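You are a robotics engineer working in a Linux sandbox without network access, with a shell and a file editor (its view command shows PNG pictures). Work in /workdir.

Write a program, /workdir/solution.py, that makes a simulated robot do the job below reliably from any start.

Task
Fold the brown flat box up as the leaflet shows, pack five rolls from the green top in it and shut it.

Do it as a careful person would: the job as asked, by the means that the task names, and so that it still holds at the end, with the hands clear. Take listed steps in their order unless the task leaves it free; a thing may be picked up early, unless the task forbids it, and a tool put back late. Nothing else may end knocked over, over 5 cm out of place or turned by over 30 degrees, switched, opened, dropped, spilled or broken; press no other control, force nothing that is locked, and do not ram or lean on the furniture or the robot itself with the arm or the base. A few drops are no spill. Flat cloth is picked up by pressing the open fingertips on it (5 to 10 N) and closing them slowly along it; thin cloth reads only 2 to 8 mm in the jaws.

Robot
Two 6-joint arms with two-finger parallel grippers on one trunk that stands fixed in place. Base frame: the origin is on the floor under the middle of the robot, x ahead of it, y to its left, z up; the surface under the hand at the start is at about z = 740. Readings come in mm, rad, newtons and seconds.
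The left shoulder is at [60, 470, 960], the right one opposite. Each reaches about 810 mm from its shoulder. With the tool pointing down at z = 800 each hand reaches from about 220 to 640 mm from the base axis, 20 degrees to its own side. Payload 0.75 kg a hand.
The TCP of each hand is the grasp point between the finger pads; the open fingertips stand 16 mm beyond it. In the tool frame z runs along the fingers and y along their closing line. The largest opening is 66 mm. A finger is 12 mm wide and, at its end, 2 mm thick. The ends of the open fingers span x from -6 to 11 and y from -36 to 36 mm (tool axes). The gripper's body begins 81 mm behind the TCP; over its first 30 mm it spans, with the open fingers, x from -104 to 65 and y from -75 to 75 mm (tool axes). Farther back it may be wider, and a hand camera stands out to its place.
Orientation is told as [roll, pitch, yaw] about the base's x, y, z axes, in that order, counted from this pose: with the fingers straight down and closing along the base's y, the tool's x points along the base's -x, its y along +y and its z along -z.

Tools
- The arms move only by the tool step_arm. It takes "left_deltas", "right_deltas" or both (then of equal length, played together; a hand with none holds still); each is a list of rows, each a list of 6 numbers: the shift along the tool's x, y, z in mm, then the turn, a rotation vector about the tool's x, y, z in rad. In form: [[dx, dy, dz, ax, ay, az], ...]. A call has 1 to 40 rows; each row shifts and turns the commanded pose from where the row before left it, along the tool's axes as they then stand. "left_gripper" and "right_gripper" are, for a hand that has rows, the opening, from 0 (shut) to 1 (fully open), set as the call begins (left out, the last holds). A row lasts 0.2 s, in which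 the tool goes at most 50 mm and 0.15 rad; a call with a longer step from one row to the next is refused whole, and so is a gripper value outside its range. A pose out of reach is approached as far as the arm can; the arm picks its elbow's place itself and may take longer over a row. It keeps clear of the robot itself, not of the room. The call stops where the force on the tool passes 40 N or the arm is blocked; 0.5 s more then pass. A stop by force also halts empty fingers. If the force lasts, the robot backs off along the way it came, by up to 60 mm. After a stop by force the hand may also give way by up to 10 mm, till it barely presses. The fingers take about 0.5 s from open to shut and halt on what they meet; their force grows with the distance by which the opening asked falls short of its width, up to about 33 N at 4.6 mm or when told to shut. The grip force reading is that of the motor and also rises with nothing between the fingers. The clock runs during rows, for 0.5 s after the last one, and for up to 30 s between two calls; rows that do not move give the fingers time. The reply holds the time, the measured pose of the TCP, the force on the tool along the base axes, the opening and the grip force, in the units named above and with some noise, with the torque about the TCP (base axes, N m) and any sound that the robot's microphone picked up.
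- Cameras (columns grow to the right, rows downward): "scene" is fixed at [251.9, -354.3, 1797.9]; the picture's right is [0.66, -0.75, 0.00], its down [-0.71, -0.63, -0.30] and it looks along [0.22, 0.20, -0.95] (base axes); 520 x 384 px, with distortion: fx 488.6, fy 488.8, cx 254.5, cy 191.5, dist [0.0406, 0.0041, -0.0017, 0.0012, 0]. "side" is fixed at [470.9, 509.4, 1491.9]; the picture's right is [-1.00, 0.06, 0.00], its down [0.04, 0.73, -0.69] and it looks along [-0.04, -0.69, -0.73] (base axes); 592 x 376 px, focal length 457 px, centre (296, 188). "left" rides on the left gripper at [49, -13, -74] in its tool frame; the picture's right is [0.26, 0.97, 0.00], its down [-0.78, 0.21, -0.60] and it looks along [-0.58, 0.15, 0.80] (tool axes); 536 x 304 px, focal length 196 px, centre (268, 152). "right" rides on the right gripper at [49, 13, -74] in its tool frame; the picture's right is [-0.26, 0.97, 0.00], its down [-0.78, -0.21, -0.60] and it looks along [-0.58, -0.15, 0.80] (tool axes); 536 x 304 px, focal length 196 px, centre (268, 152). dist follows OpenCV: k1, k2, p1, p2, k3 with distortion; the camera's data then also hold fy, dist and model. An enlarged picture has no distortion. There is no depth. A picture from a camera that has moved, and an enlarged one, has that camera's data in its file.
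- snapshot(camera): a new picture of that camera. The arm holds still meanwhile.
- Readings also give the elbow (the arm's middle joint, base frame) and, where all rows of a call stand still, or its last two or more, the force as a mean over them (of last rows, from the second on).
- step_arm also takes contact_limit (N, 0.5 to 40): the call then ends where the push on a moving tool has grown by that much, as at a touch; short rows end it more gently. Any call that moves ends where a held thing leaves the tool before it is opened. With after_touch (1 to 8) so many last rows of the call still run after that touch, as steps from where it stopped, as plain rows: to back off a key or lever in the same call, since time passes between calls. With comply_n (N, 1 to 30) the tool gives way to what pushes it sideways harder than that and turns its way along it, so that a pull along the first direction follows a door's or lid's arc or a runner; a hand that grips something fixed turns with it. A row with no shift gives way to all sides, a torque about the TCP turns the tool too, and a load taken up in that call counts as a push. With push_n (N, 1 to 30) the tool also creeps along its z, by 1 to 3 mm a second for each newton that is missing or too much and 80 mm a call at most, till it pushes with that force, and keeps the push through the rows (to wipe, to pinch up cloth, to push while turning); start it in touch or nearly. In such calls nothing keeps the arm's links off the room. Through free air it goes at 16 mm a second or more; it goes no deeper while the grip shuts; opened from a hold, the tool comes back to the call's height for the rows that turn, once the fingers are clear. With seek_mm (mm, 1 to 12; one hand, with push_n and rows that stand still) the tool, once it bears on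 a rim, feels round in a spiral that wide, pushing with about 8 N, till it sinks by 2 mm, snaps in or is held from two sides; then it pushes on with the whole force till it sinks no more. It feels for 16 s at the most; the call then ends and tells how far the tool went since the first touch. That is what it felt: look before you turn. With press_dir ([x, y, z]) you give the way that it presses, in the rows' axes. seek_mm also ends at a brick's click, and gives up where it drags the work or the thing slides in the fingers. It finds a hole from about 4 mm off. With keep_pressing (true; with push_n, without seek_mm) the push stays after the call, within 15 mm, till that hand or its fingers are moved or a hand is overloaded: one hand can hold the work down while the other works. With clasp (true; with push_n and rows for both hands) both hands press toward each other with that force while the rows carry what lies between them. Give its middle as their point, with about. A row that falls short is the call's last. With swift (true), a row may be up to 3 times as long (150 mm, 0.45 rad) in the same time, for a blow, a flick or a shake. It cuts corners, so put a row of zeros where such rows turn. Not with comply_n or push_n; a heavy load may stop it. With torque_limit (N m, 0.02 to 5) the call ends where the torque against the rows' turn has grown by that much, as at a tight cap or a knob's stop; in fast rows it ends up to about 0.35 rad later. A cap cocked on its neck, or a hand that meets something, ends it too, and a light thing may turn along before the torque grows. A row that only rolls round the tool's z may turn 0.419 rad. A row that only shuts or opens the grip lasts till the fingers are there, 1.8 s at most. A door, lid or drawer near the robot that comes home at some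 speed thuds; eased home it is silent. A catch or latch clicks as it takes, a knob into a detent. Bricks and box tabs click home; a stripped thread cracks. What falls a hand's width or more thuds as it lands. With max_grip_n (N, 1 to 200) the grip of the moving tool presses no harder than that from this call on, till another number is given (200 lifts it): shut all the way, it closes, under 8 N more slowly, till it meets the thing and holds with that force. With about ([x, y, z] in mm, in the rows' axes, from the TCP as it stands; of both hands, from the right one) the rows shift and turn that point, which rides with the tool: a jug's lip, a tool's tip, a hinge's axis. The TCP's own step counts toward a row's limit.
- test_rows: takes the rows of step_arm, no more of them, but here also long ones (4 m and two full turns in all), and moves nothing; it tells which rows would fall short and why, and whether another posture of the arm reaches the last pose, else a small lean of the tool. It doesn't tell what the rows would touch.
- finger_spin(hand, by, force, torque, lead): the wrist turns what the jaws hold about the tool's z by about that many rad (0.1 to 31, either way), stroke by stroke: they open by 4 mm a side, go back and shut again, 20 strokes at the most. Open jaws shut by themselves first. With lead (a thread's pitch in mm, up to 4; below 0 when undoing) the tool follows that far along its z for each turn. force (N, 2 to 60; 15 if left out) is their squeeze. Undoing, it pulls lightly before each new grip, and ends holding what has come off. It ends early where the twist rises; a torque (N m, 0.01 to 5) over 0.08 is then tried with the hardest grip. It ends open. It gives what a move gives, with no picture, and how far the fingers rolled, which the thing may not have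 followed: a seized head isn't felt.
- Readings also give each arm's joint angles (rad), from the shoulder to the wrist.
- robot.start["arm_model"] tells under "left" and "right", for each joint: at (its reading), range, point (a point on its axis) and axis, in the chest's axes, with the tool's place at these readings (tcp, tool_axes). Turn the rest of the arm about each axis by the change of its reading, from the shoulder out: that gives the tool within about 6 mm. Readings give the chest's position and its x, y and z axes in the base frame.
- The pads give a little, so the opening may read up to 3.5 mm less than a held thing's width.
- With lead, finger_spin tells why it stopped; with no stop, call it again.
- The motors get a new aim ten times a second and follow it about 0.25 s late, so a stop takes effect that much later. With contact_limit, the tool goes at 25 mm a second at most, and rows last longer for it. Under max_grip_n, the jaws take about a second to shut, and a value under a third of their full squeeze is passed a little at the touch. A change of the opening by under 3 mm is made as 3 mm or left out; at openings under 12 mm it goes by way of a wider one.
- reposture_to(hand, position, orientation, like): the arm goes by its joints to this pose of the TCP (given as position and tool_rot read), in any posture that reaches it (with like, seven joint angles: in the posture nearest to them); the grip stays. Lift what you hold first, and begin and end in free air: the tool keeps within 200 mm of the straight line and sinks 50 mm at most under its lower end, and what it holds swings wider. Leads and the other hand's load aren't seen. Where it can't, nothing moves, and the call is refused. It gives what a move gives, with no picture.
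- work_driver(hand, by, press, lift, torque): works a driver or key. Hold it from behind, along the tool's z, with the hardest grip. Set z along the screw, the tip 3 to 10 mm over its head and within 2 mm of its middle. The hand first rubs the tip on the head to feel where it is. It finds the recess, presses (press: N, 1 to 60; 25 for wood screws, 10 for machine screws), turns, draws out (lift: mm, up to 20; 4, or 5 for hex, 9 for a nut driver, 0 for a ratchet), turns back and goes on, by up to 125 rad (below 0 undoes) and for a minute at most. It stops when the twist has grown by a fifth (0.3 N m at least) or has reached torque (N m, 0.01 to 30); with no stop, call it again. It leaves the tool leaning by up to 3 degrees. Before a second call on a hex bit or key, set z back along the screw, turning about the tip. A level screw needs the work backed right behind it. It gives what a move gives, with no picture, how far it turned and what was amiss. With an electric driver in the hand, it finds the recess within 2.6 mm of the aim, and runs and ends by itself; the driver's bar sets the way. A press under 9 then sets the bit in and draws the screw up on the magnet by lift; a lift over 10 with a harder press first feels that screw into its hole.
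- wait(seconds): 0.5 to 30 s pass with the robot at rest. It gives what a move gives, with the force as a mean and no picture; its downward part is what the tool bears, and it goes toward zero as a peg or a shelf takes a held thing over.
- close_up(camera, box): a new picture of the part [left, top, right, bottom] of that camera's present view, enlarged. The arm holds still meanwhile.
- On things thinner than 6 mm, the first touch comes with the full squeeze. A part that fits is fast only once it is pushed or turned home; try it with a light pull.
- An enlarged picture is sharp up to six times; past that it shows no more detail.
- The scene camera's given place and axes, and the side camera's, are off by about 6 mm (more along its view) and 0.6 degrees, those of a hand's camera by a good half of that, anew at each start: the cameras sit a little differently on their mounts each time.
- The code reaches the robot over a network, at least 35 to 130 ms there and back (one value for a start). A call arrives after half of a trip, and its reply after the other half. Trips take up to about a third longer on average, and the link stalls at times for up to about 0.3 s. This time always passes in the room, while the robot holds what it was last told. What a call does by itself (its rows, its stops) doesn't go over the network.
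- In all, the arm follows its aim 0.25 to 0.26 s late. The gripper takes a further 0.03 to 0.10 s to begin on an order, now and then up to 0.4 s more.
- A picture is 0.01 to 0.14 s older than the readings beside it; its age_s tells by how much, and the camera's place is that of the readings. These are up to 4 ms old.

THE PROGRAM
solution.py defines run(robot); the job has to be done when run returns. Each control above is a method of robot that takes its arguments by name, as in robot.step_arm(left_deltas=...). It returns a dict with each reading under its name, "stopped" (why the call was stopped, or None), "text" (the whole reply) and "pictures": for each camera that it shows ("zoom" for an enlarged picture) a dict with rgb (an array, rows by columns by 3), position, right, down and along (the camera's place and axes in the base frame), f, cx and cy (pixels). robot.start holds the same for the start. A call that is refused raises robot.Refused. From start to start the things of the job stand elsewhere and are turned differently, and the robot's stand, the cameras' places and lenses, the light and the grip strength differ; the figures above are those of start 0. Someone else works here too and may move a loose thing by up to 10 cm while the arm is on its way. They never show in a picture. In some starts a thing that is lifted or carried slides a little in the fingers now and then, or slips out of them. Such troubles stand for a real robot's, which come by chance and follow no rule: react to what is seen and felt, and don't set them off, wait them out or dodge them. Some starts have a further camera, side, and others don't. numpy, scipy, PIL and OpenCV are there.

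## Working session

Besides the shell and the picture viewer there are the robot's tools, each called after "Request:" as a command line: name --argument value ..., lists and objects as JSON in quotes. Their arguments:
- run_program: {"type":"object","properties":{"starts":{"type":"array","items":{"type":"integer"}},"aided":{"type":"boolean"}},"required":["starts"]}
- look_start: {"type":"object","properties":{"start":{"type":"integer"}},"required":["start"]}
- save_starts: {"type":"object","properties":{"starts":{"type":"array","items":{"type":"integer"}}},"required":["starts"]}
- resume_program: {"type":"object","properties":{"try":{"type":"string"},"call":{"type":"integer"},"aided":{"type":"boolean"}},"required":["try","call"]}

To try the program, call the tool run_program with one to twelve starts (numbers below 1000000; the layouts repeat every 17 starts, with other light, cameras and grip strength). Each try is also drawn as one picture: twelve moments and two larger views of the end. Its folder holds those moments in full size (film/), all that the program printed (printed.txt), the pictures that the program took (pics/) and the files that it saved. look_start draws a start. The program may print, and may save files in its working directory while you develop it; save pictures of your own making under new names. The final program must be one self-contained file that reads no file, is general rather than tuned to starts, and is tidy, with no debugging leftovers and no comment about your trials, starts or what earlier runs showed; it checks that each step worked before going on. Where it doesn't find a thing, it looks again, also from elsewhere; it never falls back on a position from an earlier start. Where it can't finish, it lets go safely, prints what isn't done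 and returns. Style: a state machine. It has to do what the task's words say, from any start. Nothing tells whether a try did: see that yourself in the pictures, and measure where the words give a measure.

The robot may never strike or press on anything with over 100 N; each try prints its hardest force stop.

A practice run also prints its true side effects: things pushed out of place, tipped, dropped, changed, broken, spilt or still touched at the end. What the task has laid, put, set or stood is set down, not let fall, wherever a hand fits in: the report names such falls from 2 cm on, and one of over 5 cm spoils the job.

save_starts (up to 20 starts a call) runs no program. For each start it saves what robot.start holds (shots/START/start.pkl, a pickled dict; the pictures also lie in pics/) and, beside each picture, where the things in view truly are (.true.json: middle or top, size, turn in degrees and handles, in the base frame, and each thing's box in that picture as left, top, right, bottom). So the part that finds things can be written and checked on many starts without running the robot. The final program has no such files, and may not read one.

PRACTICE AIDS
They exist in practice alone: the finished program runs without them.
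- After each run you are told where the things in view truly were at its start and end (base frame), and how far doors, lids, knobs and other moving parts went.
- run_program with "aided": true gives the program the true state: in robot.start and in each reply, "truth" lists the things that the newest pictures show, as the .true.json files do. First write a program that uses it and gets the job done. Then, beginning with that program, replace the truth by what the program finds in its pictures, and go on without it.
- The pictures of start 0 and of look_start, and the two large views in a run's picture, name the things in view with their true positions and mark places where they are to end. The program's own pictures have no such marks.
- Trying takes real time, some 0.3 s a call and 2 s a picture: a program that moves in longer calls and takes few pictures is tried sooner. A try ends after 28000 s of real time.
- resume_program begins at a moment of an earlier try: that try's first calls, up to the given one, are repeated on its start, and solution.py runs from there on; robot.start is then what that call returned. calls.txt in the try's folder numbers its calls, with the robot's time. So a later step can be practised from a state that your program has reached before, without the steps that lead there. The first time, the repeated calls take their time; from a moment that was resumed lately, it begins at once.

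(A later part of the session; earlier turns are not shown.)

```bash
cd /workdir/dev; cat vis.py rob0.py world.py arm.py
```

```text
from geo import *


class View:
    """One picture with its camera."""

    def __init__(self, picture):
        self.rgb = np.ascontiguousarray(picture["rgb"])
        right, down = unit(picture["right"]), np.asarray(picture["down"], float)
        down = unit(down - right * (down @ right))
        self.pose = frame(np.column_stack([right, down, np.cross(right, down)]), picture["position"])
        self.f = vec(picture["f"], picture.get("fy", picture["f"]))
        self.centre = vec(picture["cx"], picture["cy"]) - 0.5
        self.dist = np.asarray(picture.get("dist", np.zeros(5)), float)
        self.size = self.rgb.shape[1::-1]
        smooth = cv2.GaussianBlur(self.rgb.astype(np.float32), (0, 0), 0.8) + 4.0
        self.light = smooth[..., 1]
        self.red = np.log(smooth[..., 0] / smooth[..., 1])
        self.blue = np.log(smooth[..., 2] / smooth[..., 1])

    def pixels(self, points):
        """Pixel places of points given in the camera's frame."""
        xy = points[..., :2] / np.maximum(points[..., 2:], 1.0)
        if self.dist.any():
            k1, k2, p1, p2, k3 = self.dist[:5]
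            x, y = np.clip(xy[..., 0], -3, 3), np.clip(xy[..., 1], -3, 3)
            r2 = x * x + y * y
            g = 1 + r2 * (k1 + r2 * (k2 + r2 * k3))
            xy = np.stack([x * g + 2 * p1 * x * y + p2 * (r2 + 2 * x * x),
                           y * g + p1 * (r2 + 2 * y * y) + 2 * p2 * x * y], -1)
        return xy * self.f + self.centre

    def project(self, points):
        return self.pixels(apply(inverse(self.pose), points))

    def on_plane(self, pixels, z):
        k = np.array([[self.f[0], 0, self.centre[0]], [0, self.f[1], self.centre[1]], [0, 0, 1]])
        xy = cv2.undistortPoints(np.asarray(pixels, float).reshape(-1, 1, 2), k, self.dist).reshape(-1, 2)
        rays = np.column_stack([xy, np.ones(len(xy))]) @ self.pose[:3, :3].T
        return self.pose[:3, 3] + rays * ((z - self.pose[2, 3]) / rays[:, 2:])

    def inside(self, pixels, margin=1.0):
        return ((pixels > margin) & (pixels < vec(*self.size) - 1 - margin)).all(-1)

    def sample(self, layer, pixels):
        p = np.asarray(pixels, np.float32)
        shape = p.shape[:-1]
        p = p.reshape(shape[0], -1, 2)
        return cv2.remap(layer, p[..., 0], p[..., 1], cv2.INTER_LINEAR, borderMode=cv2.BORDER_REPLICATE).reshape(shape)


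def make_rim_points(spacing=4.0):
    """Points along each panel's edges, with the edge's direction."""
    rims = {}
    for name, (_, _, _, outline) in PANELS.items():
        corners = np.array(outline, float)
        points, ways = [], []
        for a, b in zip(corners, np.roll(corners, -1, 0)):
            length = np.linalg.norm(b - a)
            for t in (np.arange(int(length / spacing)) + 0.5) / max(1, int(length / spacing)):
                p = a + t * (b - a)
                if name == "inner" and p[1] > 190 and 38 < abs(p[0]) < 78:
                    continue
                points.append([*p, 0.0])
                ways.append([*(b - a) / length, 0.0])
        rims[name] = np.array(points), np.array(ways)
    return rims


RIMS = make_rim_points()


def panel_corners(name, placed):
    corners = np.array(PANELS[name][3], float)
    return [apply(placed, np.column_stack([corners, np.full(len(corners), z)])) for z in (-CARD / 2, CARD / 2)]


def clipped(polygon, nearest=8.0):
    out = []
    for a, b in zip(polygon, np.roll(polygon, -1, 0)):
        if a[2] >= nearest:
            out.append(a)
        if (a[2] >= nearest) != (b[2] >= nearest):
            out.append(a + (b - a) * (nearest - a[2]) / (b[2] - a[2]))
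    return np.array(out).reshape(-1, 3)


def box_mask(view, box_in_camera, angles):
    mask = np.zeros(view.size[::-1], np.uint8)
    for name, placed in panel_frames(angles).items():
        corners = np.vstack([clipped(c) for c in panel_corners(name, box_in_camera @ placed)])
        if len(corners) >= 3:
            hull = cv2.convexHull((np.clip(view.pixels(corners), -8000, 8000) * 8).astype(np.int32))
            cv2.fillConvexPoly(mask, hull, 1, shift=3)
    return mask


def outline_matches(view, box_in_camera, angles, reach_mm):
    """Where the card meets the green top near the model's outline: (panel, point on it, pixel, normal, px per mm)."""
    mask = box_mask(view, box_in_camera, angles)
    found = []
    for name, placed in panel_frames(angles).items():
        t = box_in_camera @ placed
        points, ways = RIMS[name]
        mid = apply(t, points)
        keep = (mid[:, 2] > 25) & view.inside(view.pixels(mid), 3)
        if not keep.any():
            continue
        points, ways, mid = points[keep], ways[keep], mid[keep]
        along = view.pixels(apply(t, points + ways)) - view.pixels(mid)
        normal = np.column_stack([along[:, 1], -along[:, 0]]) / np.maximum(np.linalg.norm(along, axis=1), 1e-6)[:, None]
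        scale = view.f[0] / mid[:, 2]
        for sign in (1, -1):
            n = sign * normal
            rise = ((view.pixels(apply(t, points + EZ)) - view.pixels(mid)) * n).sum(1)
            edge = points + np.outer(np.sign(rise), EZ) * CARD / 2
            at = view.pixels(apply(t, edge))
            probes = at[:, None] + n[:, None] * (1.5 + np.outer(scale, [0.5, 2.0, 4.0]))[..., None]
            free = np.flatnonzero(view.sample(mask, probes).max(1) == 0)
            if not len(free):
                continue
            half = np.maximum(reach_mm * scale[free], 2.0) + 3.0
            steps = np.outer(half, np.linspace(-1, 1, 49))
            line = at[free, None] + n[free, None] * steps[..., None]
            red, blue = view.sample(view.red, line), view.sample(view.blue, line)
            seen = view.inside(line, 0)
            gap = np.clip(np.round(2.6 / (half / 24)), 1, 14).astype(int)
            for k, i in enumerate(free):
                g, r = gap[k], red[k]
                drop = r[:-2 * g] - r[2 * g:]
                good = (drop > 0.27) & (r[:-2 * g] > 0.06) & (r[2 * g:] < -0.1) & (blue[k, :-2 * g] < -0.17)
                good &= seen[k, :-2 * g] & seen[k, 2 * g:]
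                if not good.any():
                    continue
                j = int(np.argmax(np.where(good, drop - 0.15 * np.abs(np.arange(len(drop)) + g - 24) / 24, -9)))
                part = np.clip((r[j:j + 2 * g + 1] - r[j + 2 * g]) / drop[j], 0, 1)
                offset = steps[k, j] + (part.sum() - 0.5) * half[k] / 24
                found.append((name, edge[i], at[i] + n[i] * offset, n[i], scale[i]))
    return found


def nudge(x):
    return frame(turn(x[3:6]), x[:3])


def solve_robust(residuals, x, sigma, centre=None, scale=1.0, rounds=4):
    """Gauss-Newton with Cauchy weights and a Gaussian prior; returns the estimate, its covariance and the residuals."""
    centre = np.zeros(len(x)) if centre is None else centre
    prior = np.diag(1 / sigma ** 2)
    for _ in range(rounds):
        r = residuals(x)
        jac = np.column_stack([(residuals(x + 1e-3 * s * e) - r) / (1e-3 * s) for s, e in zip(sigma, np.eye(len(x)))])
        w = 1 / (1 + (r / scale) ** 2) / scale ** 2
        info = jac.T @ (jac * w[:, None]) + prior
        x = x - np.linalg.solve(info, jac.T @ (w * r) + prior @ (x - centre))
    return x, np.linalg.inv(info), residuals(x)


def match_residuals(view, matches):
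    names = sorted({m[0] for m in matches})
    groups = [(n, np.array([i for i, m in enumerate(matches) if m[0] == n])) for n in names]
    points, pixels, normals, scales = (np.array([m[k] for m in matches]) for k in (1, 2, 3, 4))
    unit_px = np.maximum(scales, 1.5)

    def residuals(box_in_camera, frames):
        placed = np.empty_like(points)
        for name, rows in groups:
            placed[rows] = apply(box_in_camera @ frames[name], points[rows])
        return ((view.pixels(placed) - pixels) * normals).sum(1) / unit_px
    return residuals


def fit_camera(view, box, angles, reaches=(14, 8, 4, 2, 2), sig=(10, 0.06)):
    """Camera pose (base frame) that makes the box's outline fit."""
    x = np.zeros(6)
    sigma = vec(*[sig[0]] * 3, *[sig[1]] * 3)
    frames = panel_frames(angles)
    for reach in reaches:
        m = outline_matches(view, inverse(view.pose @ nudge(x)) @ box, angles, reach)
        if len(m) < 10:
            return None
        res = match_residuals(view, m)
        x, cov, r = solve_robust(lambda y: res(inverse(view.pose @ nudge(y)) @ box, frames), x, sigma, scale=reach / 4)
    return view.pose @ nudge(x), cov, r, m


def draw(view, box_in_camera, angles, matches=(), k=2):
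    im = cv2.resize(view.rgb[:, :, ::-1], None, fx=k, fy=k, interpolation=cv2.INTER_CUBIC)
    for name, placed in panel_frames(angles).items():
        for z in (CARD / 2,):
            p = apply(box_in_camera @ placed, RIMS[name][0] + EZ * z)
            for u in (view.pixels(p[p[:, 2] > 10]) + 0.5) * k - 0.5:
                if np.abs(u).max() < 5000:
                    cv2.circle(im, (int(u[0] * 8), int(u[1] * 8)), 6, (255, 0, 0), -1, cv2.LINE_AA, 3)
    for m in matches:
        u = (m[2] + 0.5) * k - 0.5
        cv2.circle(im, (int(u[0] * 8), int(u[1] * 8)), 7, (0, 0, 255), -1, cv2.LINE_AA, 3)
    return im


TIP_X, TIP_Z = 2.6, 16.0


def finger_edges(side, width):
    """Points on the outline of one fingertip as its hand camera sees it (tool frame), with the outline's direction."""
    y = width / 2
    a, b, c = vec(-2.1, side * y, TIP_Z), vec(7.2, side * y, TIP_Z), vec(7.2, side * (y + 3.1), TIP_Z)
    from_a, from_c = vec(-0.35, side * 0.1, -1), vec(0.22, side * 0.39, -1)
    backs = np.arange(3, 30, 2.5)
    points = [a + (b - a) * t for t in (0.25, 0.4, 0.6, 0.75)] + [a + from_a * t for t in backs] + [c + from_c * t for t in backs]
    return np.array(points), np.array([EX] * 4 + [-from_a] * len(backs) + [from_c] * len(backs))


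def fit_mount(view, mount, width):
    """The hand camera's true place on the tool, from where it sees the open fingertips."""
    x = np.zeros(6)
    for reach in (14, 8, 4, 2, 2):
        into = inverse(mount @ nudge(x))
        matches = []
        for side in (1, -1):
            points, ways = finger_edges(side, width)
            at = view.pixels(apply(into, points))
            along = view.pixels(apply(into, points + ways)) - at
            normals = side * np.column_stack([along[:, 1], -along[:, 0]]) / np.linalg.norm(along, axis=1)[:, None]
            steps = np.arange(-reach - 3, reach + 3.01, 0.25)
            for p, u, n, line in zip(points, at, normals, view.sample(view.light, at[:, None] + normals[:, None] * steps[:, None])):
                dark, bright = line[:-20], line[20:]
                score = np.where((dark < 0.55 * bright) & (dark < 70), (bright - dark) / (dark + 20), 0)
                j = int(np.argmax(score))
                if score[j] > 0.6:
                    part = np.clip((bright[j] - line[j:j + 21]) / (bright[j] - dark[j]), 0, 1)
                    matches.append((p, u + n * (steps[j] + (part.sum() - 0.5) * 0.25), n))
        if len(matches) < 30:
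            return None
        points, pixels, normals = (np.array(column) for column in zip(*matches))
        x, _, r = solve_robust(lambda y: ((view.pixels(apply(inverse(mount @ nudge(y)), points)) - pixels) * normals).sum(1),
                               x, vec(2.5, 2.5, 4, 0.005, 0.005, 0.005), scale=reach / 5)
    return mount @ nudge(x) if (np.abs(r) < 0.5).sum() >= 36 else None
from vis import *
import pickle


def pose_read(reading, hand):
    return frame(Rotation.from_euler("xyz", reading[hand + "_tool_rot"]).as_matrix() @ DOWN, reading[hand + "_position"])


def between(a, b, t):
    return frame(a[:3, :3] @ turn(t * rotvec_of(a[:3, :3].T @ b[:3, :3])), a[:3, 3] + t * (b[:3, 3] - a[:3, 3]))


def spaced(poses, step, twist):
    out = []
    for a, b in zip(poses, poses[1:]):
        d = inverse(a) @ b
        n = max(1, math.ceil(np.linalg.norm(d[:3, 3]) / step - 1e-6), math.ceil(np.linalg.norm(rotvec_of(d[:3, :3])) / twist - 1e-6))
        out += [between(a, b, (i + 1) / n) for i in range(n)]
    return out


def row_of(a, b):
    d = inverse(a) @ b
    return [float(x) for x in (*d[:3, 3], *rotvec_of(d[:3, :3]))]


def tool_at(pos, z, y):
    z = unit(z)
    y = unit(np.asarray(y, float) - z * (np.asarray(y, float) @ z))
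    return frame(np.column_stack([np.cross(y, z), y, z]), pos)
from rob0 import *

HINGES = [name for name in PANELS if name != "base"]
POSE = slice(0, 3)
FOLDS = slice(3, 3 + len(HINGES))
FIXED_CAMERA = {"scene": slice(17, 23), "side": slice(23, 29)}
JOINT_OFFSET = {"left": slice(29, 35), "right": slice(35, 41)}
PLAY = {"left": slice(41, 47), "right": slice(47, 53)}
MOUNT_TURN = {"left": slice(53, 56), "right": slice(56, 59)}
PLAY_SIGMA = vec(0.6, 0.6, 0.6, 0.002, 0.002, 0.002)


class World:
    """Kalman estimate of the box (place and folds), of the arms' joint offsets and of the cameras' mounts."""

    def __init__(self):
        self.x = np.zeros(59)
        sigma = np.zeros(59)
        sigma[POSE], sigma[FOLDS] = (30, 30, 0.1), 0.05
        for part in FIXED_CAMERA.values():
            sigma[part] = (6, 6, 10, 0.01, 0.01, 0.01)
        for hand in SHOULDER:
            sigma[JOINT_OFFSET[hand]] = (0.015, 0.015, 0.02, 0.04, 0.04, 0.04)
            sigma[PLAY[hand]], sigma[MOUNT_TURN[hand]] = PLAY_SIGMA, 0.005
        self.cov = np.diag(sigma ** 2)
        self.mount = {}

    def box(self, x=None):
        return flat_frame(*(self.x if x is None else x)[POSE])

    def angles(self, x=None):
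        return dict(zip(HINGES, (self.x if x is None else x)[FOLDS]))

    def angle(self, name):
        return self.x[FOLDS.start + HINGES.index(name)]

    def reset(self, index, value, sigma):
        self.x[index] = value
        self.cov[index, :] = self.cov[:, index] = 0
        self.cov[index, index] = sigma ** 2

    def expect(self, name, angle, sigma):
        self.reset(FOLDS.start + HINGES.index(name), angle, sigma)

    def loosen(self, mm, degrees):
        self.cov[POSE, POSE] += np.diag(vec(mm, mm, math.radians(degrees)) ** 2)

    def hand_moved(self, hand):
        for i, sigma in enumerate(PLAY_SIGMA):
            self.reset(PLAY[hand].start + i, 0.0, sigma)

    def tool(self, hand, q, x=None):
        x = self.x if x is None else x
        return arm_frames(hand, q + x[JOINT_OFFSET[hand]])[-1]

    def camera(self, view, x=None):
        x = self.x if x is None else x
        if view.name in FIXED_CAMERA:
            return view.given @ nudge(x[FIXED_CAMERA[view.name]])
        hand = view.name
        return (self.tool(hand, view.joints, x) @ nudge(x[PLAY[hand]])
                @ about(vec(TIP_X, 0, TIP_Z), turn(x[MOUNT_TURN[hand]])) @ self.mount[hand])

    def box_in(self, view, x=None):
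        return inverse(self.camera(view, x)) @ self.box(x)

    def update(self, view, reaches=(8, 4, 2, 1.5), noise=0.5):
        """Fits the box's outline in one picture; returns the matches that agree."""
        parts = [POSE, FOLDS] + ([FIXED_CAMERA[view.name]] if view.name in FIXED_CAMERA else
                                 [JOINT_OFFSET[view.name], PLAY[view.name], MOUNT_TURN[view.name]])
        index = np.concatenate([np.arange(p.start, p.stop) for p in parts])
        steps = np.sqrt(np.diag(self.cov)) * 1e-3
        prior = np.linalg.inv(self.cov)
        x = self.x.copy()
        for reach in reaches:
            matches = outline_matches(view, self.box_in(view, x), self.angles(x), reach)
            if len(matches) < 12:
                return []
            misfit = match_residuals(view, matches)
            frames, placed = panel_frames(self.angles(x)), self.box_in(view, x)
            r0 = misfit(placed, frames)
            jac = np.zeros((len(r0), len(x)))
            for i in index:
                y = x.copy()
                y[i] += steps[i]
                is_fold = FOLDS.start <= i < FOLDS.stop
                moved = misfit(placed, panel_frames(self.angles(y))) if is_fold else misfit(self.box_in(view, y), frames)
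                jac[:, i] = (moved - r0) / steps[i]
            x0, scale = x.copy(), max(reach / 4, 0.4)
            for _ in range(4):
                r = r0 + jac @ (x - x0)
                w = 1 / (1 + (r / scale) ** 2) / max(scale, noise) ** 2
                info = jac.T @ (jac * w[:, None]) + prior
                x = x - np.linalg.solve(info, jac.T @ (w * r) + prior @ (x - self.x))
        self.x, self.cov = x, np.linalg.inv(info)
        self.cov = (self.cov + self.cov.T) / 2
        view.pose = self.camera(view)
        return [m for m, e in zip(matches, r) if abs(e) < 0.7]
from world import *

LEVER = vec(450, 450, 350, 200, 200, 40)
STIFFNESS = vec(43, 265, 227, 10.4, 37, 10.4) * 1e3


class Arm:
    """One arm, driven in joint space with a lead that cancels the joints' friction."""

    def __init__(self, hand, world, reading):
        self.hand, self.world = hand, world
        self.q = None
        self.read(reading)
        self.sent = pose_read(reading, hand)
        self.aim = self.q.copy()
        self.way = np.zeros(6)
        self.lag = np.zeros(6)
        self.run_up = np.zeros(6)
        self.press, self.lead = 0.0, np.zeros(6)
        self.learned = {1: np.zeros(6), -1: np.zeros(6)}

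    def read(self, reading):
        listed = np.delete(reading[self.hand + "_joint angles"], 2)
        q = joints_for(self.hand, pose_read(reading, self.hand), listed)
        self.q = listed if q is None or abs(listed[4]) < 0.1 else q
        self.width = reading[self.hand + "_width"]
        self.force = np.array(reading[self.hand + "_ft_force"])

    @property
    def pose(self):
        return self.world.tool(self.hand, self.q)

    def joints(self, pose, near=None):
        offset = self.world.x[JOINT_OFFSET[self.hand]]
        q = joints_for(self.hand, pose, (self.aim if near is None else near) + offset)
        return None if q is None else q - offset

    def friction_lag(self, q, way):
        reach = np.linalg.norm(apply(arm_frames(self.hand, q)[-1], vec(0, 0, -90))[:2] - SHOULDER[self.hand][:2])
        forward = vec(-4, -17, -6, -3, -7, -4) * 1e-3 + self.learned[1]
        backward = vec(3, max(12 + 0.1 * (reach - 280), 12), 10, 4, 3, 3) * 1e-3 + self.learned[-1]
        return np.where(way > 0, forward, backward)

    def commands(self, poses, step, twist, press=0.0, at=0.0):
        """Commanded poses that carry the tool through the true poses, at last pressing down with the point `at` of the closing line."""
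        out = []
        self.run_up = np.zeros(6)
        poses = spaced([self.world.tool(self.hand, self.aim)] + list(poses), step, twist)
        for pose, push in zip(poses, np.linspace(self.press, press, len(poses) + 1)[1:]):
            q = self.joints(pose)
            if q is None:
                raise RuntimeError("out of reach")
            dq = q - self.aim
            way = np.where(np.abs(dq) < 1e-6, self.way, np.sign(dq))
            self.run_up = np.where(way == self.way, self.run_up, 0) + np.abs(dq)
            limit = 8 * np.abs(dq)
            self.lag += np.clip(self.friction_lag(q, way) - self.lag, -limit, limit)
            self.aim, self.way = q, way
            force = -push * EZ
            wrench = np.concatenate([force, np.cross(pose[:3, :3] @ vec(TIP_X, at, TIP_Z), force)])
            self.lead = jacobian(self.hand, q).T @ wrench / STIFFNESS
            self.lead[1] *= np.interp(self.lag[1], (-0.01, 0.02), (1.0, 1.35))
            out.append(arm_frames(self.hand, q - self.lag + self.lead)[-1])
        self.press = press
        return out

    def learn(self):
        miss = self.q - self.aim
        for j in np.flatnonzero(self.run_up > 0.02):
            self.learned[int(self.way[j])][j] += 0.4 * np.clip(miss[j], -0.015, 0.015)

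    def correction(self):
        """The next commanded pose that takes up what is left of the joints' misses."""
        miss = self.aim - self.q
        for j in np.flatnonzero(np.abs(miss) * LEVER > 0.5):
            way = np.sign(miss[j])
            ahead = self.q[j] - (self.aim[j] - self.lag[j])
            usual = self.friction_lag(self.aim, np.full(6, way))[j]
            if way != self.way[j] or way * (ahead - usual) > 0.004:
                self.lag[j] = usual + way * 0.002
            else:
                self.lag[j] -= 0.8 * miss[j]
            self.way[j] = way
        return arm_frames(self.hand, self.aim - self.lag)[-1]

    def miss(self):
        d = inverse(self.world.tool(self.hand, self.aim)) @ self.pose
        return np.linalg.norm(apply(d, vec(0, 0, TIP_Z)) - vec(0, 0, TIP_Z)), math.degrees(np.linalg.norm(rotvec_of(d[:3, :3])))


class Rig:
    """The robot with its arms and cameras."""

    def __init__(self, robot):
        self.robot = robot
        self.world = World()
        self.arms = {hand: Arm(hand, self.world, robot.start) for hand in SHOULDER}
        self.reply = robot.start
        self.cams = robot.start.get("pictures")

    def send(self, hand, commanded, width=None, **options):
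        arm = self.arms[hand]
        poses = []
        for a, b in zip([arm.sent] + commanded, commanded):
            poses += spaced([a, b], 48, 0.14)
        if width is not None:
            options[hand + "_gripper"] = float(np.clip(width / 66, 0, 1))
        for i in range(0, len(poses), 40):
            part = poses[i:i + 40]
            options[hand + "_deltas"] = [row_of(a, b) for a, b in zip([arm.sent] + part, part)]
            self.reply = self.robot.step_arm(**options)
            arm.sent = part[-1]
            for each in self.arms.values():
                each.read(self.reply)
            short = [f"{k}: {v}" for k, v in self.reply.items() if "out of reach" in k]
            if short:
                raise RuntimeError(short[0])
            if self.reply["stopped"]:
                print("STOPPED", self.reply["stopped"])
                arm.sent = pose_read(self.reply, hand)
                arm.aim, arm.lag, arm.press = arm.q.copy(), np.zeros(6), 0.0
                break
        self.world.hand_moved(hand)
        return self.reply

    def move(self, hand, poses, width=None, step=30.0, twist=0.11, free=True, settle=0, tolerance=1.0, press=0.0, at=0.0,
             **options):
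        arm = self.arms[hand]
        self.send(hand, arm.commands(poses if isinstance(poses, list) else [poses], step, twist, press, at), width, **options)
        if free and not press:
            arm.learn()
        for _ in range(settle):
            mm, degrees = arm.miss()
            if mm < tolerance and degrees < 0.5 * tolerance:
                break
            self.send(hand, [arm.correction()])

    def grip(self, hand, width, rows=2, **options):
        return self.send(hand, [self.arms[hand].sent] * rows, width, **options)

    def view(self, name, picture):
        view = View(picture)
        view.name, view.given = name, view.pose
        if name in self.arms:
            arm = self.arms[name]
            view.joints = arm.q.copy()
            if name not in self.world.mount:
                mount = fit_mount(view, inverse(pose_read(self.reply, name)) @ view.given, arm.width)
                if mount is None:
                    return None
                self.world.mount[name] = mount
        view.pose = self.world.camera(view)
        return view

    def look(self, name):
        self.seen = self.robot.snapshot(camera=name)
        return self.view(name, self.seen["pictures"][name])

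    def zoom(self, name, points):
        """A close-up from a fixed camera of the part that holds the points."""
        whole = self.view(name, self.cams[name])
        at = whole.project(points)
        box = np.clip([*at.min(0), *at.max(0)], 0, [*whole.size] * 2)
        self.seen = self.robot.close_up(camera=name, box=[int(v) for v in box])
        return self.view(name, self.seen["pictures"]["zoom"])
```

```bash
cd /workdir/dev; cat dbg.py fold0.py fold1.py
```

```text
from arm import *
np.set_printoptions(linewidth=200,suppress=True,precision=1)
SHORT={'right side':'near side','left side':'far side','right front ear':'near front ear','left front ear':'far front ear','right back ear':'near back ear','left back ear':'far back ear','front wall':'front','wall top':'rim','inner wall':'inner','back wall':'back','lid':'lid','lid flap':'tuck','right lid wing':'near wing','left lid wing':'far wing'}
def truth(reply):
    out={}
    for t in reply.get('truth',[]):
        n=t['name']
        if n=='brown flat box': out['box']=(*t['centre'],(t['yaw']+360)%360-180,t['tilt'])
        elif 'now' in t and n.startswith('brown'): out[SHORT.get(n[15:],n[15:])]=t['now']
    return out
def brief(n): return ''.join(w[0] for w in n.split()).upper() if ' ' in n else n
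def say(rig,label,hand='right'):
    a=rig.arms[hand]; B=inverse(rig.world.box()); T=B@a.pose
    tips=[apply(T,[TIP_X,s*a.width/2,TIP_Z]) for s in (-1,1)]
    tr=truth(rig.reply)
    snd=[l for l in rig.reply['text'].split('\n') if ':' not in l or 'sound' in l or 'heard' in l]
    print(f"{rig.reply['t']:.0f} {label}: tips{tips[0]}{tips[1]} w{a.width:.1f} g{rig.reply[hand+'_grasp_force']:.1f} F{np.round(B[:3,:3]@a.force)}",
          ' '.join(f'{brief(k)}={v:.0f}' for k,v in sorted(tr.items()) if k!='box' and abs(v)>0.4), ' '.join(f'{v:.0f}' for v in tr.get('box',())), *snd)
def shot(rig,name,cam='scene',centre=(0,0,20),half=170):
    B=rig.world.box()
    pts=apply(B,[np.array(centre)+half*vec(np.cos(a),np.sin(a),0) for a in np.arange(0,6.28,0.5)])
    v=rig.zoom(cam,pts); cv2.imwrite(name+'.png',v.rgb[:,:,::-1]); return v
def hand_shot(rig,name,hand='right'):
    v=rig.look(hand); cv2.imwrite(name+'.png',v.rgb[:,:,::-1]); return v
def aided_start(robot):
    rig=Rig(robot); W=rig.world
    b=truth(robot.start)['box']; W.x[POSE]=b[0],b[1],np.radians(b[3])
    W.cov[POSE,POSE]=np.diag([1,1,0.01**2])
    for cam in ('scene','right'):
        v=rig.view(cam,robot.start['pictures'][cam]); print(cam,len(W.update(v,(24,16,8,4,2,1.5))))
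    rig.move('left',frame(DOWN,[300,400,1050]))
    B=W.box()
    for p,yaw,tilt in (((-60,-120,130),80,(0,0)),((-20,0,110),20,(20,0)),((-100,-30,110),90,(-10,15))):
        rig.move('right',B@frame(turn(np.radians([*tilt,0]))@turn_deg(EZ,yaw)@DOWN,p))
        print(len(W.update(rig.look('right'),(12,8,4,2,1.5))),np.degrees(W.x[JOINT_OFFSET['right']]),W.x[POSE],rig.arms['right'].miss())
    return rig
def tip_shot(rig,name,s,hand='right',half=40):
    a=rig.arms[hand]; v=rig.view(hand,rig.cams[hand]); v.pose=rig.world.camera(v)
    c=v.pixels(apply(inverse(rig.world.mount[hand]),[TIP_X,s*a.width/2,TIP_Z]))
    r=rig.robot.close_up(camera=hand,box=[int(c[0]-half),int(c[1]-half*.6),int(c[0]+half),int(c[1]+half*.6)])
    cv2.imwrite(name+'.png',r['pictures']['zoom']['rgb'][:,:,::-1])

LOG=[]
_send=Rig.send
def send_logged(self,hand,commanded,width=None,**o):
    r=_send(self,hand,commanded,width,**o); a=self.arms[hand]
    LOG.append(dict(hand=hand,t=r['t'],cmd=joints_for(hand,a.sent,a.q),q=a.q.copy(),aim=a.aim.copy(),way=a.way.copy(),run=a.run_up.copy(),press=a.press,F=np.array(r[hand+'_ft_force']),T=np.array(r[hand+'_ft_torque'])))
    return r
Rig.send=send_logged
def dump(): pickle.dump(LOG,open('log.pkl','wb'))
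def quiet(): print('\n'.join(['.'*200]*16))

class Counted:
    def __init__(self,robot,n=0): self._r=robot; self.n=n; self.start=robot.start; self.Refused=robot.Refused
    def __getattr__(self,k):
        f=getattr(self._r,k)
        def g(**kw):
            self.n+=1
            return f(**kw)
        return g
MARKS={}
def mark(rig,label,**extra):
    """a moment to resume from: after a standstill call"""
    rig.grip('right',None,rows=1)
    W=rig.world
    MARKS[label]=dict(call=rig.robot.n,world=dict(x=W.x.copy(),cov=W.cov.copy(),mount=dict(W.mount)),
        arms={h:{k:pickle.loads(pickle.dumps(v)) for k,v in a.__dict__.items() if k!='world'} for h,a in rig.arms.items()},
        cams={k:{kk:(vv if kk!='rgb' else vv.shape) for kk,vv in p.items()} for k,p in rig.cams.items()},extra=extra)
    pickle.dump(MARKS,open('marks.pkl','wb')); print('MARK',label,rig.robot.n)
def begin(robot):
    if STATE is None: return aided_start(Counted(robot))
    import base64,zlib
    m=pickle.loads(zlib.decompress(base64.b64decode(STATE)))
    rig=Rig(Counted(robot,m['call'])); rig.world.__dict__.update(m['world'])
    for h,a in rig.arms.items(): a.__dict__.update(m['arms'][h]); a.read(robot.start)
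    rig.cams={k:dict(p,rgb=np.zeros(p['rgb'],np.uint8)) for k,p in m['cams'].items()}
    rig.extra=m['extra']
    return rig
from dbg import *
FLAP={'near side':(53.2,0),'far side':(53.2,0),'near wing':(44.7,-227),'far wing':(44.7,-227),'tuck':(45.1,0),'inner':(50.5,0)}
def hinge_frame(name,angles,along=0.0):
    """Origin on the crease; x outward in the parent's plane, z the parent's inner normal."""
    parent,point,axis,_=PANELS[name]
    a=vec(*axis,0)
    return panel_frames(angles)[parent]@frame(np.column_stack([np.cross(EZ,a),-a,EZ]),vec(*point,0)+np.abs(a)*along)
def jaws(H,inner,alpha,w,s,lean=0.0):
    R=turn_deg(-EY,alpha)@turn_deg(EX,lean)@np.column_stack([s*EY,s*EX,-EZ])
    return H@frame(R,np.array(inner,float)-R@vec(TIP_X,-s*w/2,TIP_Z))
def tell(rig,label,H,s,name,hand=None):
    hand=hand or h; a=rig.arms[hand]; T=inverse(H)@a.pose
    tips=[apply(T,[TIP_X,k*s*a.width/2,TIP_Z]) for k in (-1,1)]
    e=T[:3,1]*s; F=H[:3,:3].T@a.force
    tr=truth(rig.reply); b=tr.get('box')
    snd=[l for l in rig.reply['text'].split('\n') if ':' not in l or 'sound' in l or 'heard' in l]
    print(f"{label}: in {tips[0][0]:.0f},{tips[0][2]:.1f} out {tips[1][0]:.0f},{tips[1][2]:.0f} a{np.degrees(np.arctan2(e[2],e[0])):.0f} w{a.width:.1f} g{rig.reply[hand+'_grasp_force']:.0f} F{F[0]:.0f},{F[2]:.0f} th={tr.get(name)}",
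          f'box {b[0]:.0f} {b[1]:.0f} {b[3]:.0f}'+(f' UP {b[2]:.0f} {b[4]}' if b[2]>742 or b[4]>1 else '') if b else '', *snd)
def sync(rig,cam='scene'):
    """take hinge angles from the truth"""
    W=rig.world
    for k,v in truth(rig.reply).items():
        if k in HINGES: W.expect(k,v,0.5)
def best_sign(A,H):
    def cost(s):
        q=A.joints(jaws(H,(0,0,20),0,66,s))
        return 99 if q is None else abs(q[5])
    return min((1,-1),key=cost)
h='right'
def use(hand):
    global h; h=hand
def relook(rig):
    W=rig.world; v=rig.look(h); sync(rig); b=truth(rig.reply).get('box')
    if b:
        for i,(val,sg) in enumerate(((b[0],0.7),(b[1],0.7),(np.radians(b[3]),0.008))): W.reset(i,val,sg)
    else: W.loosen(5,1.5)
    return len(W.update(v,(6,4,2,1.5)))
def place(rig,name):
    return rig.world.box()@hinge_frame(name,{},FLAP[name][1])
def drag(rig,goal,P=10,v=-40):
    A=rig.arms[h]; W=rig.world; B=W.box()
    def T(B,z): return B@frame(DOWN,(TIP_X,v,z+TIP_Z))
    rig.move(h,T(B,70),66,max_grip_n=200); relook(rig); B=W.box()
    rig.move(h,T(B,10),step=20)
    rig.send(h,A.commands([T(B,2)],4,0.1)+A.commands([T(B,1)],0.5,0.1,P)+A.commands([T(goal,1)],15,0.05,P)+A.commands([T(goal,5)],2,0.1)+A.commands([T(goal,80)],30,0.1))
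    relook(rig); print('dragged',W.x[:2],np.degrees(W.x[2]),'goal',goal[:2,3],np.degrees(yaw_of(goal)))
from fold0 import *
FLAP['far side']=(53.2,45)
FLAP['far wing']=(44.7,-245)
def sin(a): return math.sin(math.radians(a))
def cos(a): return math.cos(math.radians(a))
ZP=-0.5
TOP=34
def goto_station(rig,goal,tol=12,v=-40):
    W=rig.world
    for k in range(4):
        if np.linalg.norm(W.box()[:2,3]-goal[:2,3])<tol and abs(yaw_of(W.box())-yaw_of(goal))<0.06: return
        drag(rig,goal,v=v)
def hover(rig,name,pose_of,w,top):
    A=rig.arms[h]; H=place(rig,name); s=best_sign(A,H)
    goal=pose_of(H,s,top)
    if np.linalg.norm(A.pose[:2,3]-goal[:2,3])>70 or A.pose[:3,1]@goal[:3,1]<0.8:
        up=A.pose.copy(); up[2,3]=max(up[2,3],850)
        rig.move(h,[up,pose_of(H,s,95)],w,max_grip_n=200)
    rig.move(h,goal,w,max_grip_n=200)
    relook(rig); H=place(rig,name)
    return H,s
def pin_force(H):
    out=unit(H[:2,3]-SHOULDER[h][:2])@H[:2,0]
    return np.interp(out,(-0.7,0,0.7),(10,13,17))
def land(rig,name,d,w,P,tilt,top,at):
    A=rig.arms[h]
    H,s=hover(rig,name,lambda H,s,z:jaws(H,(-d,0,z),tilt,w,s),w,top)
    rig.move(h,jaws(H,(-d,0,top),tilt,w,s),settle=1)
    rig.move(h,jaws(H,(-d,0,5),tilt,w,s),step=15,settle=2,tolerance=0.8)
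    rig.send(h,A.commands([jaws(H,(-d,0,ZP+0.5),tilt,w,s)],4,0.1)+A.commands([jaws(H,(-d,0,ZP),tilt,w,s)],0.3,0.1,P,-s*w*at)); tell(rig,'down',H,s,name)
    return H,s
def span(L,d,th,a):
    over=L*sin(th-a)-d*sin(a)-1.35*cos(a)
    return (L*cos(th)+d)*cos(a)+(L*sin(th)-1.35)*sin(a)+1.35*sin(th-a)-0.087*over, over
def resync(rig):
    A=rig.arms[h]; r=rig.reply
    rig.reply=rig.robot.reposture_to(hand=h,position=list(r[h+'_position']),orientation=list(r[h+'_tool_rot']))
    A.sent=pose_read(r,h); A.read(rig.reply); A.aim=A.q.copy(); A.lag=A.q-joints_for(h,A.sent,A.q); A.press=0
def pushing(pose,n):
    return dict(push_n=n,press_dir=[float(x) for x in -pose[2,:3]],keep_pressing=True)
PUSH=11
def inner_tip(rig,H,s):
    A=rig.arms[h]
    return apply(inverse(H)@A.pose,[TIP_X,-s*A.width/2,TIP_Z])
def leave(rig,H,s,name,d,back,top):
    A=rig.arms[h]; w=A.width
    rig.move(h,jaws(H,(-d,0,ZP),back,w,s),twist=0.09,step=9,press=6,at=-s*w/2); tell(rig,'back',H,s,name)
    rig.send(h,A.commands([jaws(H,(-d,0,ZP),min(back,5),66,s)],25,0.14,2,-s*33)+A.commands([jaws(H,(-d,0,5),4,66,s)],5,0.1)
             +A.commands([jaws(H,(-d,0,top),4,66,s)],25,0.1),66,max_grip_n=200)
    tell(rig,'up',H,s,name); sync(rig); t=rig.reply['t']; print('  miss',A.pose[:3,3]-rig.world.tool(h,A.aim)[:3,3]); resync(rig); print('  resync',rig.reply['t']-t)
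def lever(rig,name):
    W=rig.world; A=rig.arms[h]; L=FLAP[name][0]; th=max(W.angle(name),0)+(name=='inner')*W.angle('rim')
    top=max(L*sin(th)+14,30)
    d=min(61-span(L,0,th,0)[0],18 if th>8 else 12)
    w=min(span(L,d,th,0)[0]+5,66)
    print('LEVER',name,round(th),round(d))
    H,s=land(rig,name,d,w,14,-2.4 if th<6 else -1.5,top,0.25 if th<6 else 0.45)
    rig.grip(h,w-22,rows=1,max_grip_n=7); tell(rig,'grip',H,s,name)
    w0=A.width; d=-inner_tip(rig,H,s)[0]; P=pin_force(H); a=0
    if rig.reply[h+'_grasp_force']>2:
        a=20
        rig.send(h,A.commands([jaws(H,(-d,0,ZP),6,w0,s)],5,0.025,P,-s*w0/2)+A.commands([jaws(H,(-d,0,ZP),16,w0-1-th/8,s)],5,0.03,P,-s*w0/2),**pushing(jaws(H,(0,0,0),7,w0,s),PUSH)); tell(rig,'half',H,s,name)
        if A.width>w0-13:
            rig.move(h,jaws(H,(-d,0,ZP),TOP,w0-2-th/4,s),step=5,twist=0.035,press=P,at=-s*w0/2,**pushing(jaws(H,(0,0,0),25,w0,s),PUSH)); tell(rig,'rolled',H,s,name)
        else: a=8
    leave(rig,H,s,name,d,a,L+12)
def squeeze(rig,name,last=118):
    W=rig.world; A=rig.arms[h]; L=FLAP[name][0]; th=W.angle(name)
    d=min(60.5-span(L,0,th,0)[0],L-12)
    print('SQUEEZE',name,round(th),round(d))
    w=min(span(L,d,th,0)[0]+6,66)
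    H,s=land(rig,name,d,w,13,2,L*sin(th)+14,0.5); P=pin_force(H)
    over=span(L,d,th,0)[1]
    path=[(a,min(last,a+math.degrees(math.asin(min((over+d*sin(a)+1.35*cos(a))/L,1))))) for a in (4,14,24,TOP)]
    path+=[(TOP,t) for t in np.linspace(path[-1][1],last,math.ceil((last-path[-1][1])/16)+1)[1:]]
    for a,t in path:
        w=span(L,d,t,a)[0]
        p=jaws(H,(-d,0,ZP),a,w,s)
        rig.move(h,p,w,twist=0.04,step=5,press=P+(t>90)*3,at=-s*w/2,max_grip_n=20,**pushing(between(A.pose,p,0.5),PUSH+(t>80)*4)); tell(rig,f'a{a} t{t:.0f} w{w:.0f}',H,s,name)
    leave(rig,H,s,name,d,6,L+12)
def astride(H,r,t,a,w,s,lean=0):
    """the middle between the fingertips on the flap, r from the crease"""
    mid=vec(r*cos(t),0,r*sin(t)+ZP-0.8)
    return jaws(H,mid-w/2*vec(cos(a),0,sin(a)),a,w,s,lean)
def best_lean(A,H,s):
    return max((0,10,-10),key=lambda l:min(min(abs(A.joints(jaws(H,(-20,0,30),a,2,s,l))[4]) for a in (25,32,39,46,52)),0.4)-abs(l)*1e-3)
def crease(rig,name,end=167,force=15):
    W=rig.world; A=rig.arms[h]; L=FLAP[name][0]; th=W.angle(name)
    r=L-13; a0=max(th-90,-12); H=place(rig,name); lean=best_lean(A,H,best_sign(A,H))
    print('CREASE',name,round(th),lean)
    w=np.interp(th,(40,75),(44,26))
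    H,s=hover(rig,name,lambda H,s,z:shift(0,0,z-L)@astride(H,L,th,a0,w,s,lean),w,L+18)
    rig.move(h,[shift(0,0,14)@astride(H,L-6,th,a0,w,s,lean),astride(H,r-2,th,a0,w,s,lean)],step=12,settle=1); tell(rig,'astride',H,s,name)
    rig.move(h,[astride(H,r-2,th+(a0+90-th)*k,a0,2,s,lean) for k in (0,0.5,1)],0,step=12,free=False); tell(rig,'grip',H,s,name)
    top=141 if L>50 else 138
    rig.move(h,[astride(H,r,t,t-90,2,s,lean) for t in np.linspace(a0+95,top,14)],free=False,press=2); tell(rig,f'top',H,s,name)
    def on(t,a,w):
        p=vec(r*cos(t)+1.0*sin(t),0,r*sin(t)-1.0*cos(t)+ZP-0.8)
        return jaws(H,p-w*vec(cos(a),0,sin(a)),a,w,s,lean*a/50)
    rig.move(h,on(top,top-92,12),12,free=False,press=7,at=s*6); tell(rig,f'open',H,s,name)
    rig.move(h,on(top+3,32,22),22,twist=0.06,free=False,press=10,at=s*11); tell(rig,f'open',H,s,name)
    for t in np.linspace(top+3,end,4 if end>155 else 2)[1:]:
        a=math.degrees(math.asin((r*sin(t)-3)/22))*0.5 if t>155 else 18
        rig.move(h,on(t,a,22),step=5,twist=0.07,press=np.interp(t,(top,end),(10,force)),at=s*11); tell(rig,f'flat{t:.0f}',H,s,name)
    rig.move(h,[on(t,10,22) for t in (140,120,100)]+[shift(0,0,30)@on(88,5,22)],step=8,free=False); tell(rig,'up',H,s,name); sync(rig)
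def edge_pose(H,L,t,a,g,w,s,lean=0):
    """the outer pad on the flap's edge, g from its tip"""
    tip=vec(L*cos(t)+1.35*sin(t)+g*sin(a),0,L*sin(t)-1.35*cos(t)-g*cos(a)+ZP-0.8)
    return jaws(H,tip-w*vec(cos(a),0,sin(a)),a,w,s,lean)
def scoop(rig,name,top=125,a0=-12):
    W=rig.world; A=rig.arms[h]; L=FLAP[name][0]; th=W.angle(name)
    H=place(rig,name); lean=0
    g=min(L*sin(th)-2.5,24)
    need=lambda t:(g*math.tan(math.radians(90+a0-t))+2.7/max(sin(t-a0),0.3))
    w=min(need(th)+14,66)
    print('SCOOP',name,round(th),round(g),round(w))
    H,s=hover(rig,name,lambda H,s,z:shift(0,0,z)@H@shift(6,0,0)@inverse(H)@edge_pose(H,L,th,a0,g,w,s),w,g+18)
    out=H@shift(6,0,0)@inverse(H)
    rig.move(h,[shift(0,0,g)@out@edge_pose(H,L,th,a0,g,w,s),out@edge_pose(H,L,th,a0,g,w,s)],step=12,settle=1); tell(rig,'astride',H,s,name)
    for t in np.linspace(th,90+a0,4):
        w=need(t)
        rig.move(h,edge_pose(H,L,t,a0,g,w,s),w-3 if t<89+a0 else 0,step=12,free=False); tell(rig,f't{t:.0f} w{w:.0f}',H,s,name)
    w=A.width
    rig.move(h,[edge_pose(H,L,t,t-90,g,w,s) for t in np.linspace(90+a0,top,10)],free=False,press=2); tell(rig,f'top',H,s,name)
    rest=0.59*(top-15)
    rig.move(h,[edge_pose(H,L,t,t-90,g,w,s) for t in np.linspace(top,max(rest+8,90+a0),6)],free=False); tell(rig,f'back',H,s,name)
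    rig.grip(h,40,rows=1); rig.move(h,shift(0,0,40)@A.pose); tell(rig,'up',H,s,name); sync(rig)
def fold(rig,name,target=85,**kw):
    for k in range(8):
        th=rig.world.angle(name)
        if th>target: break
        if th<24: lever(rig,name)
        elif th<43: squeeze(rig,name)
        else: crease(rig,name,**kw)
```

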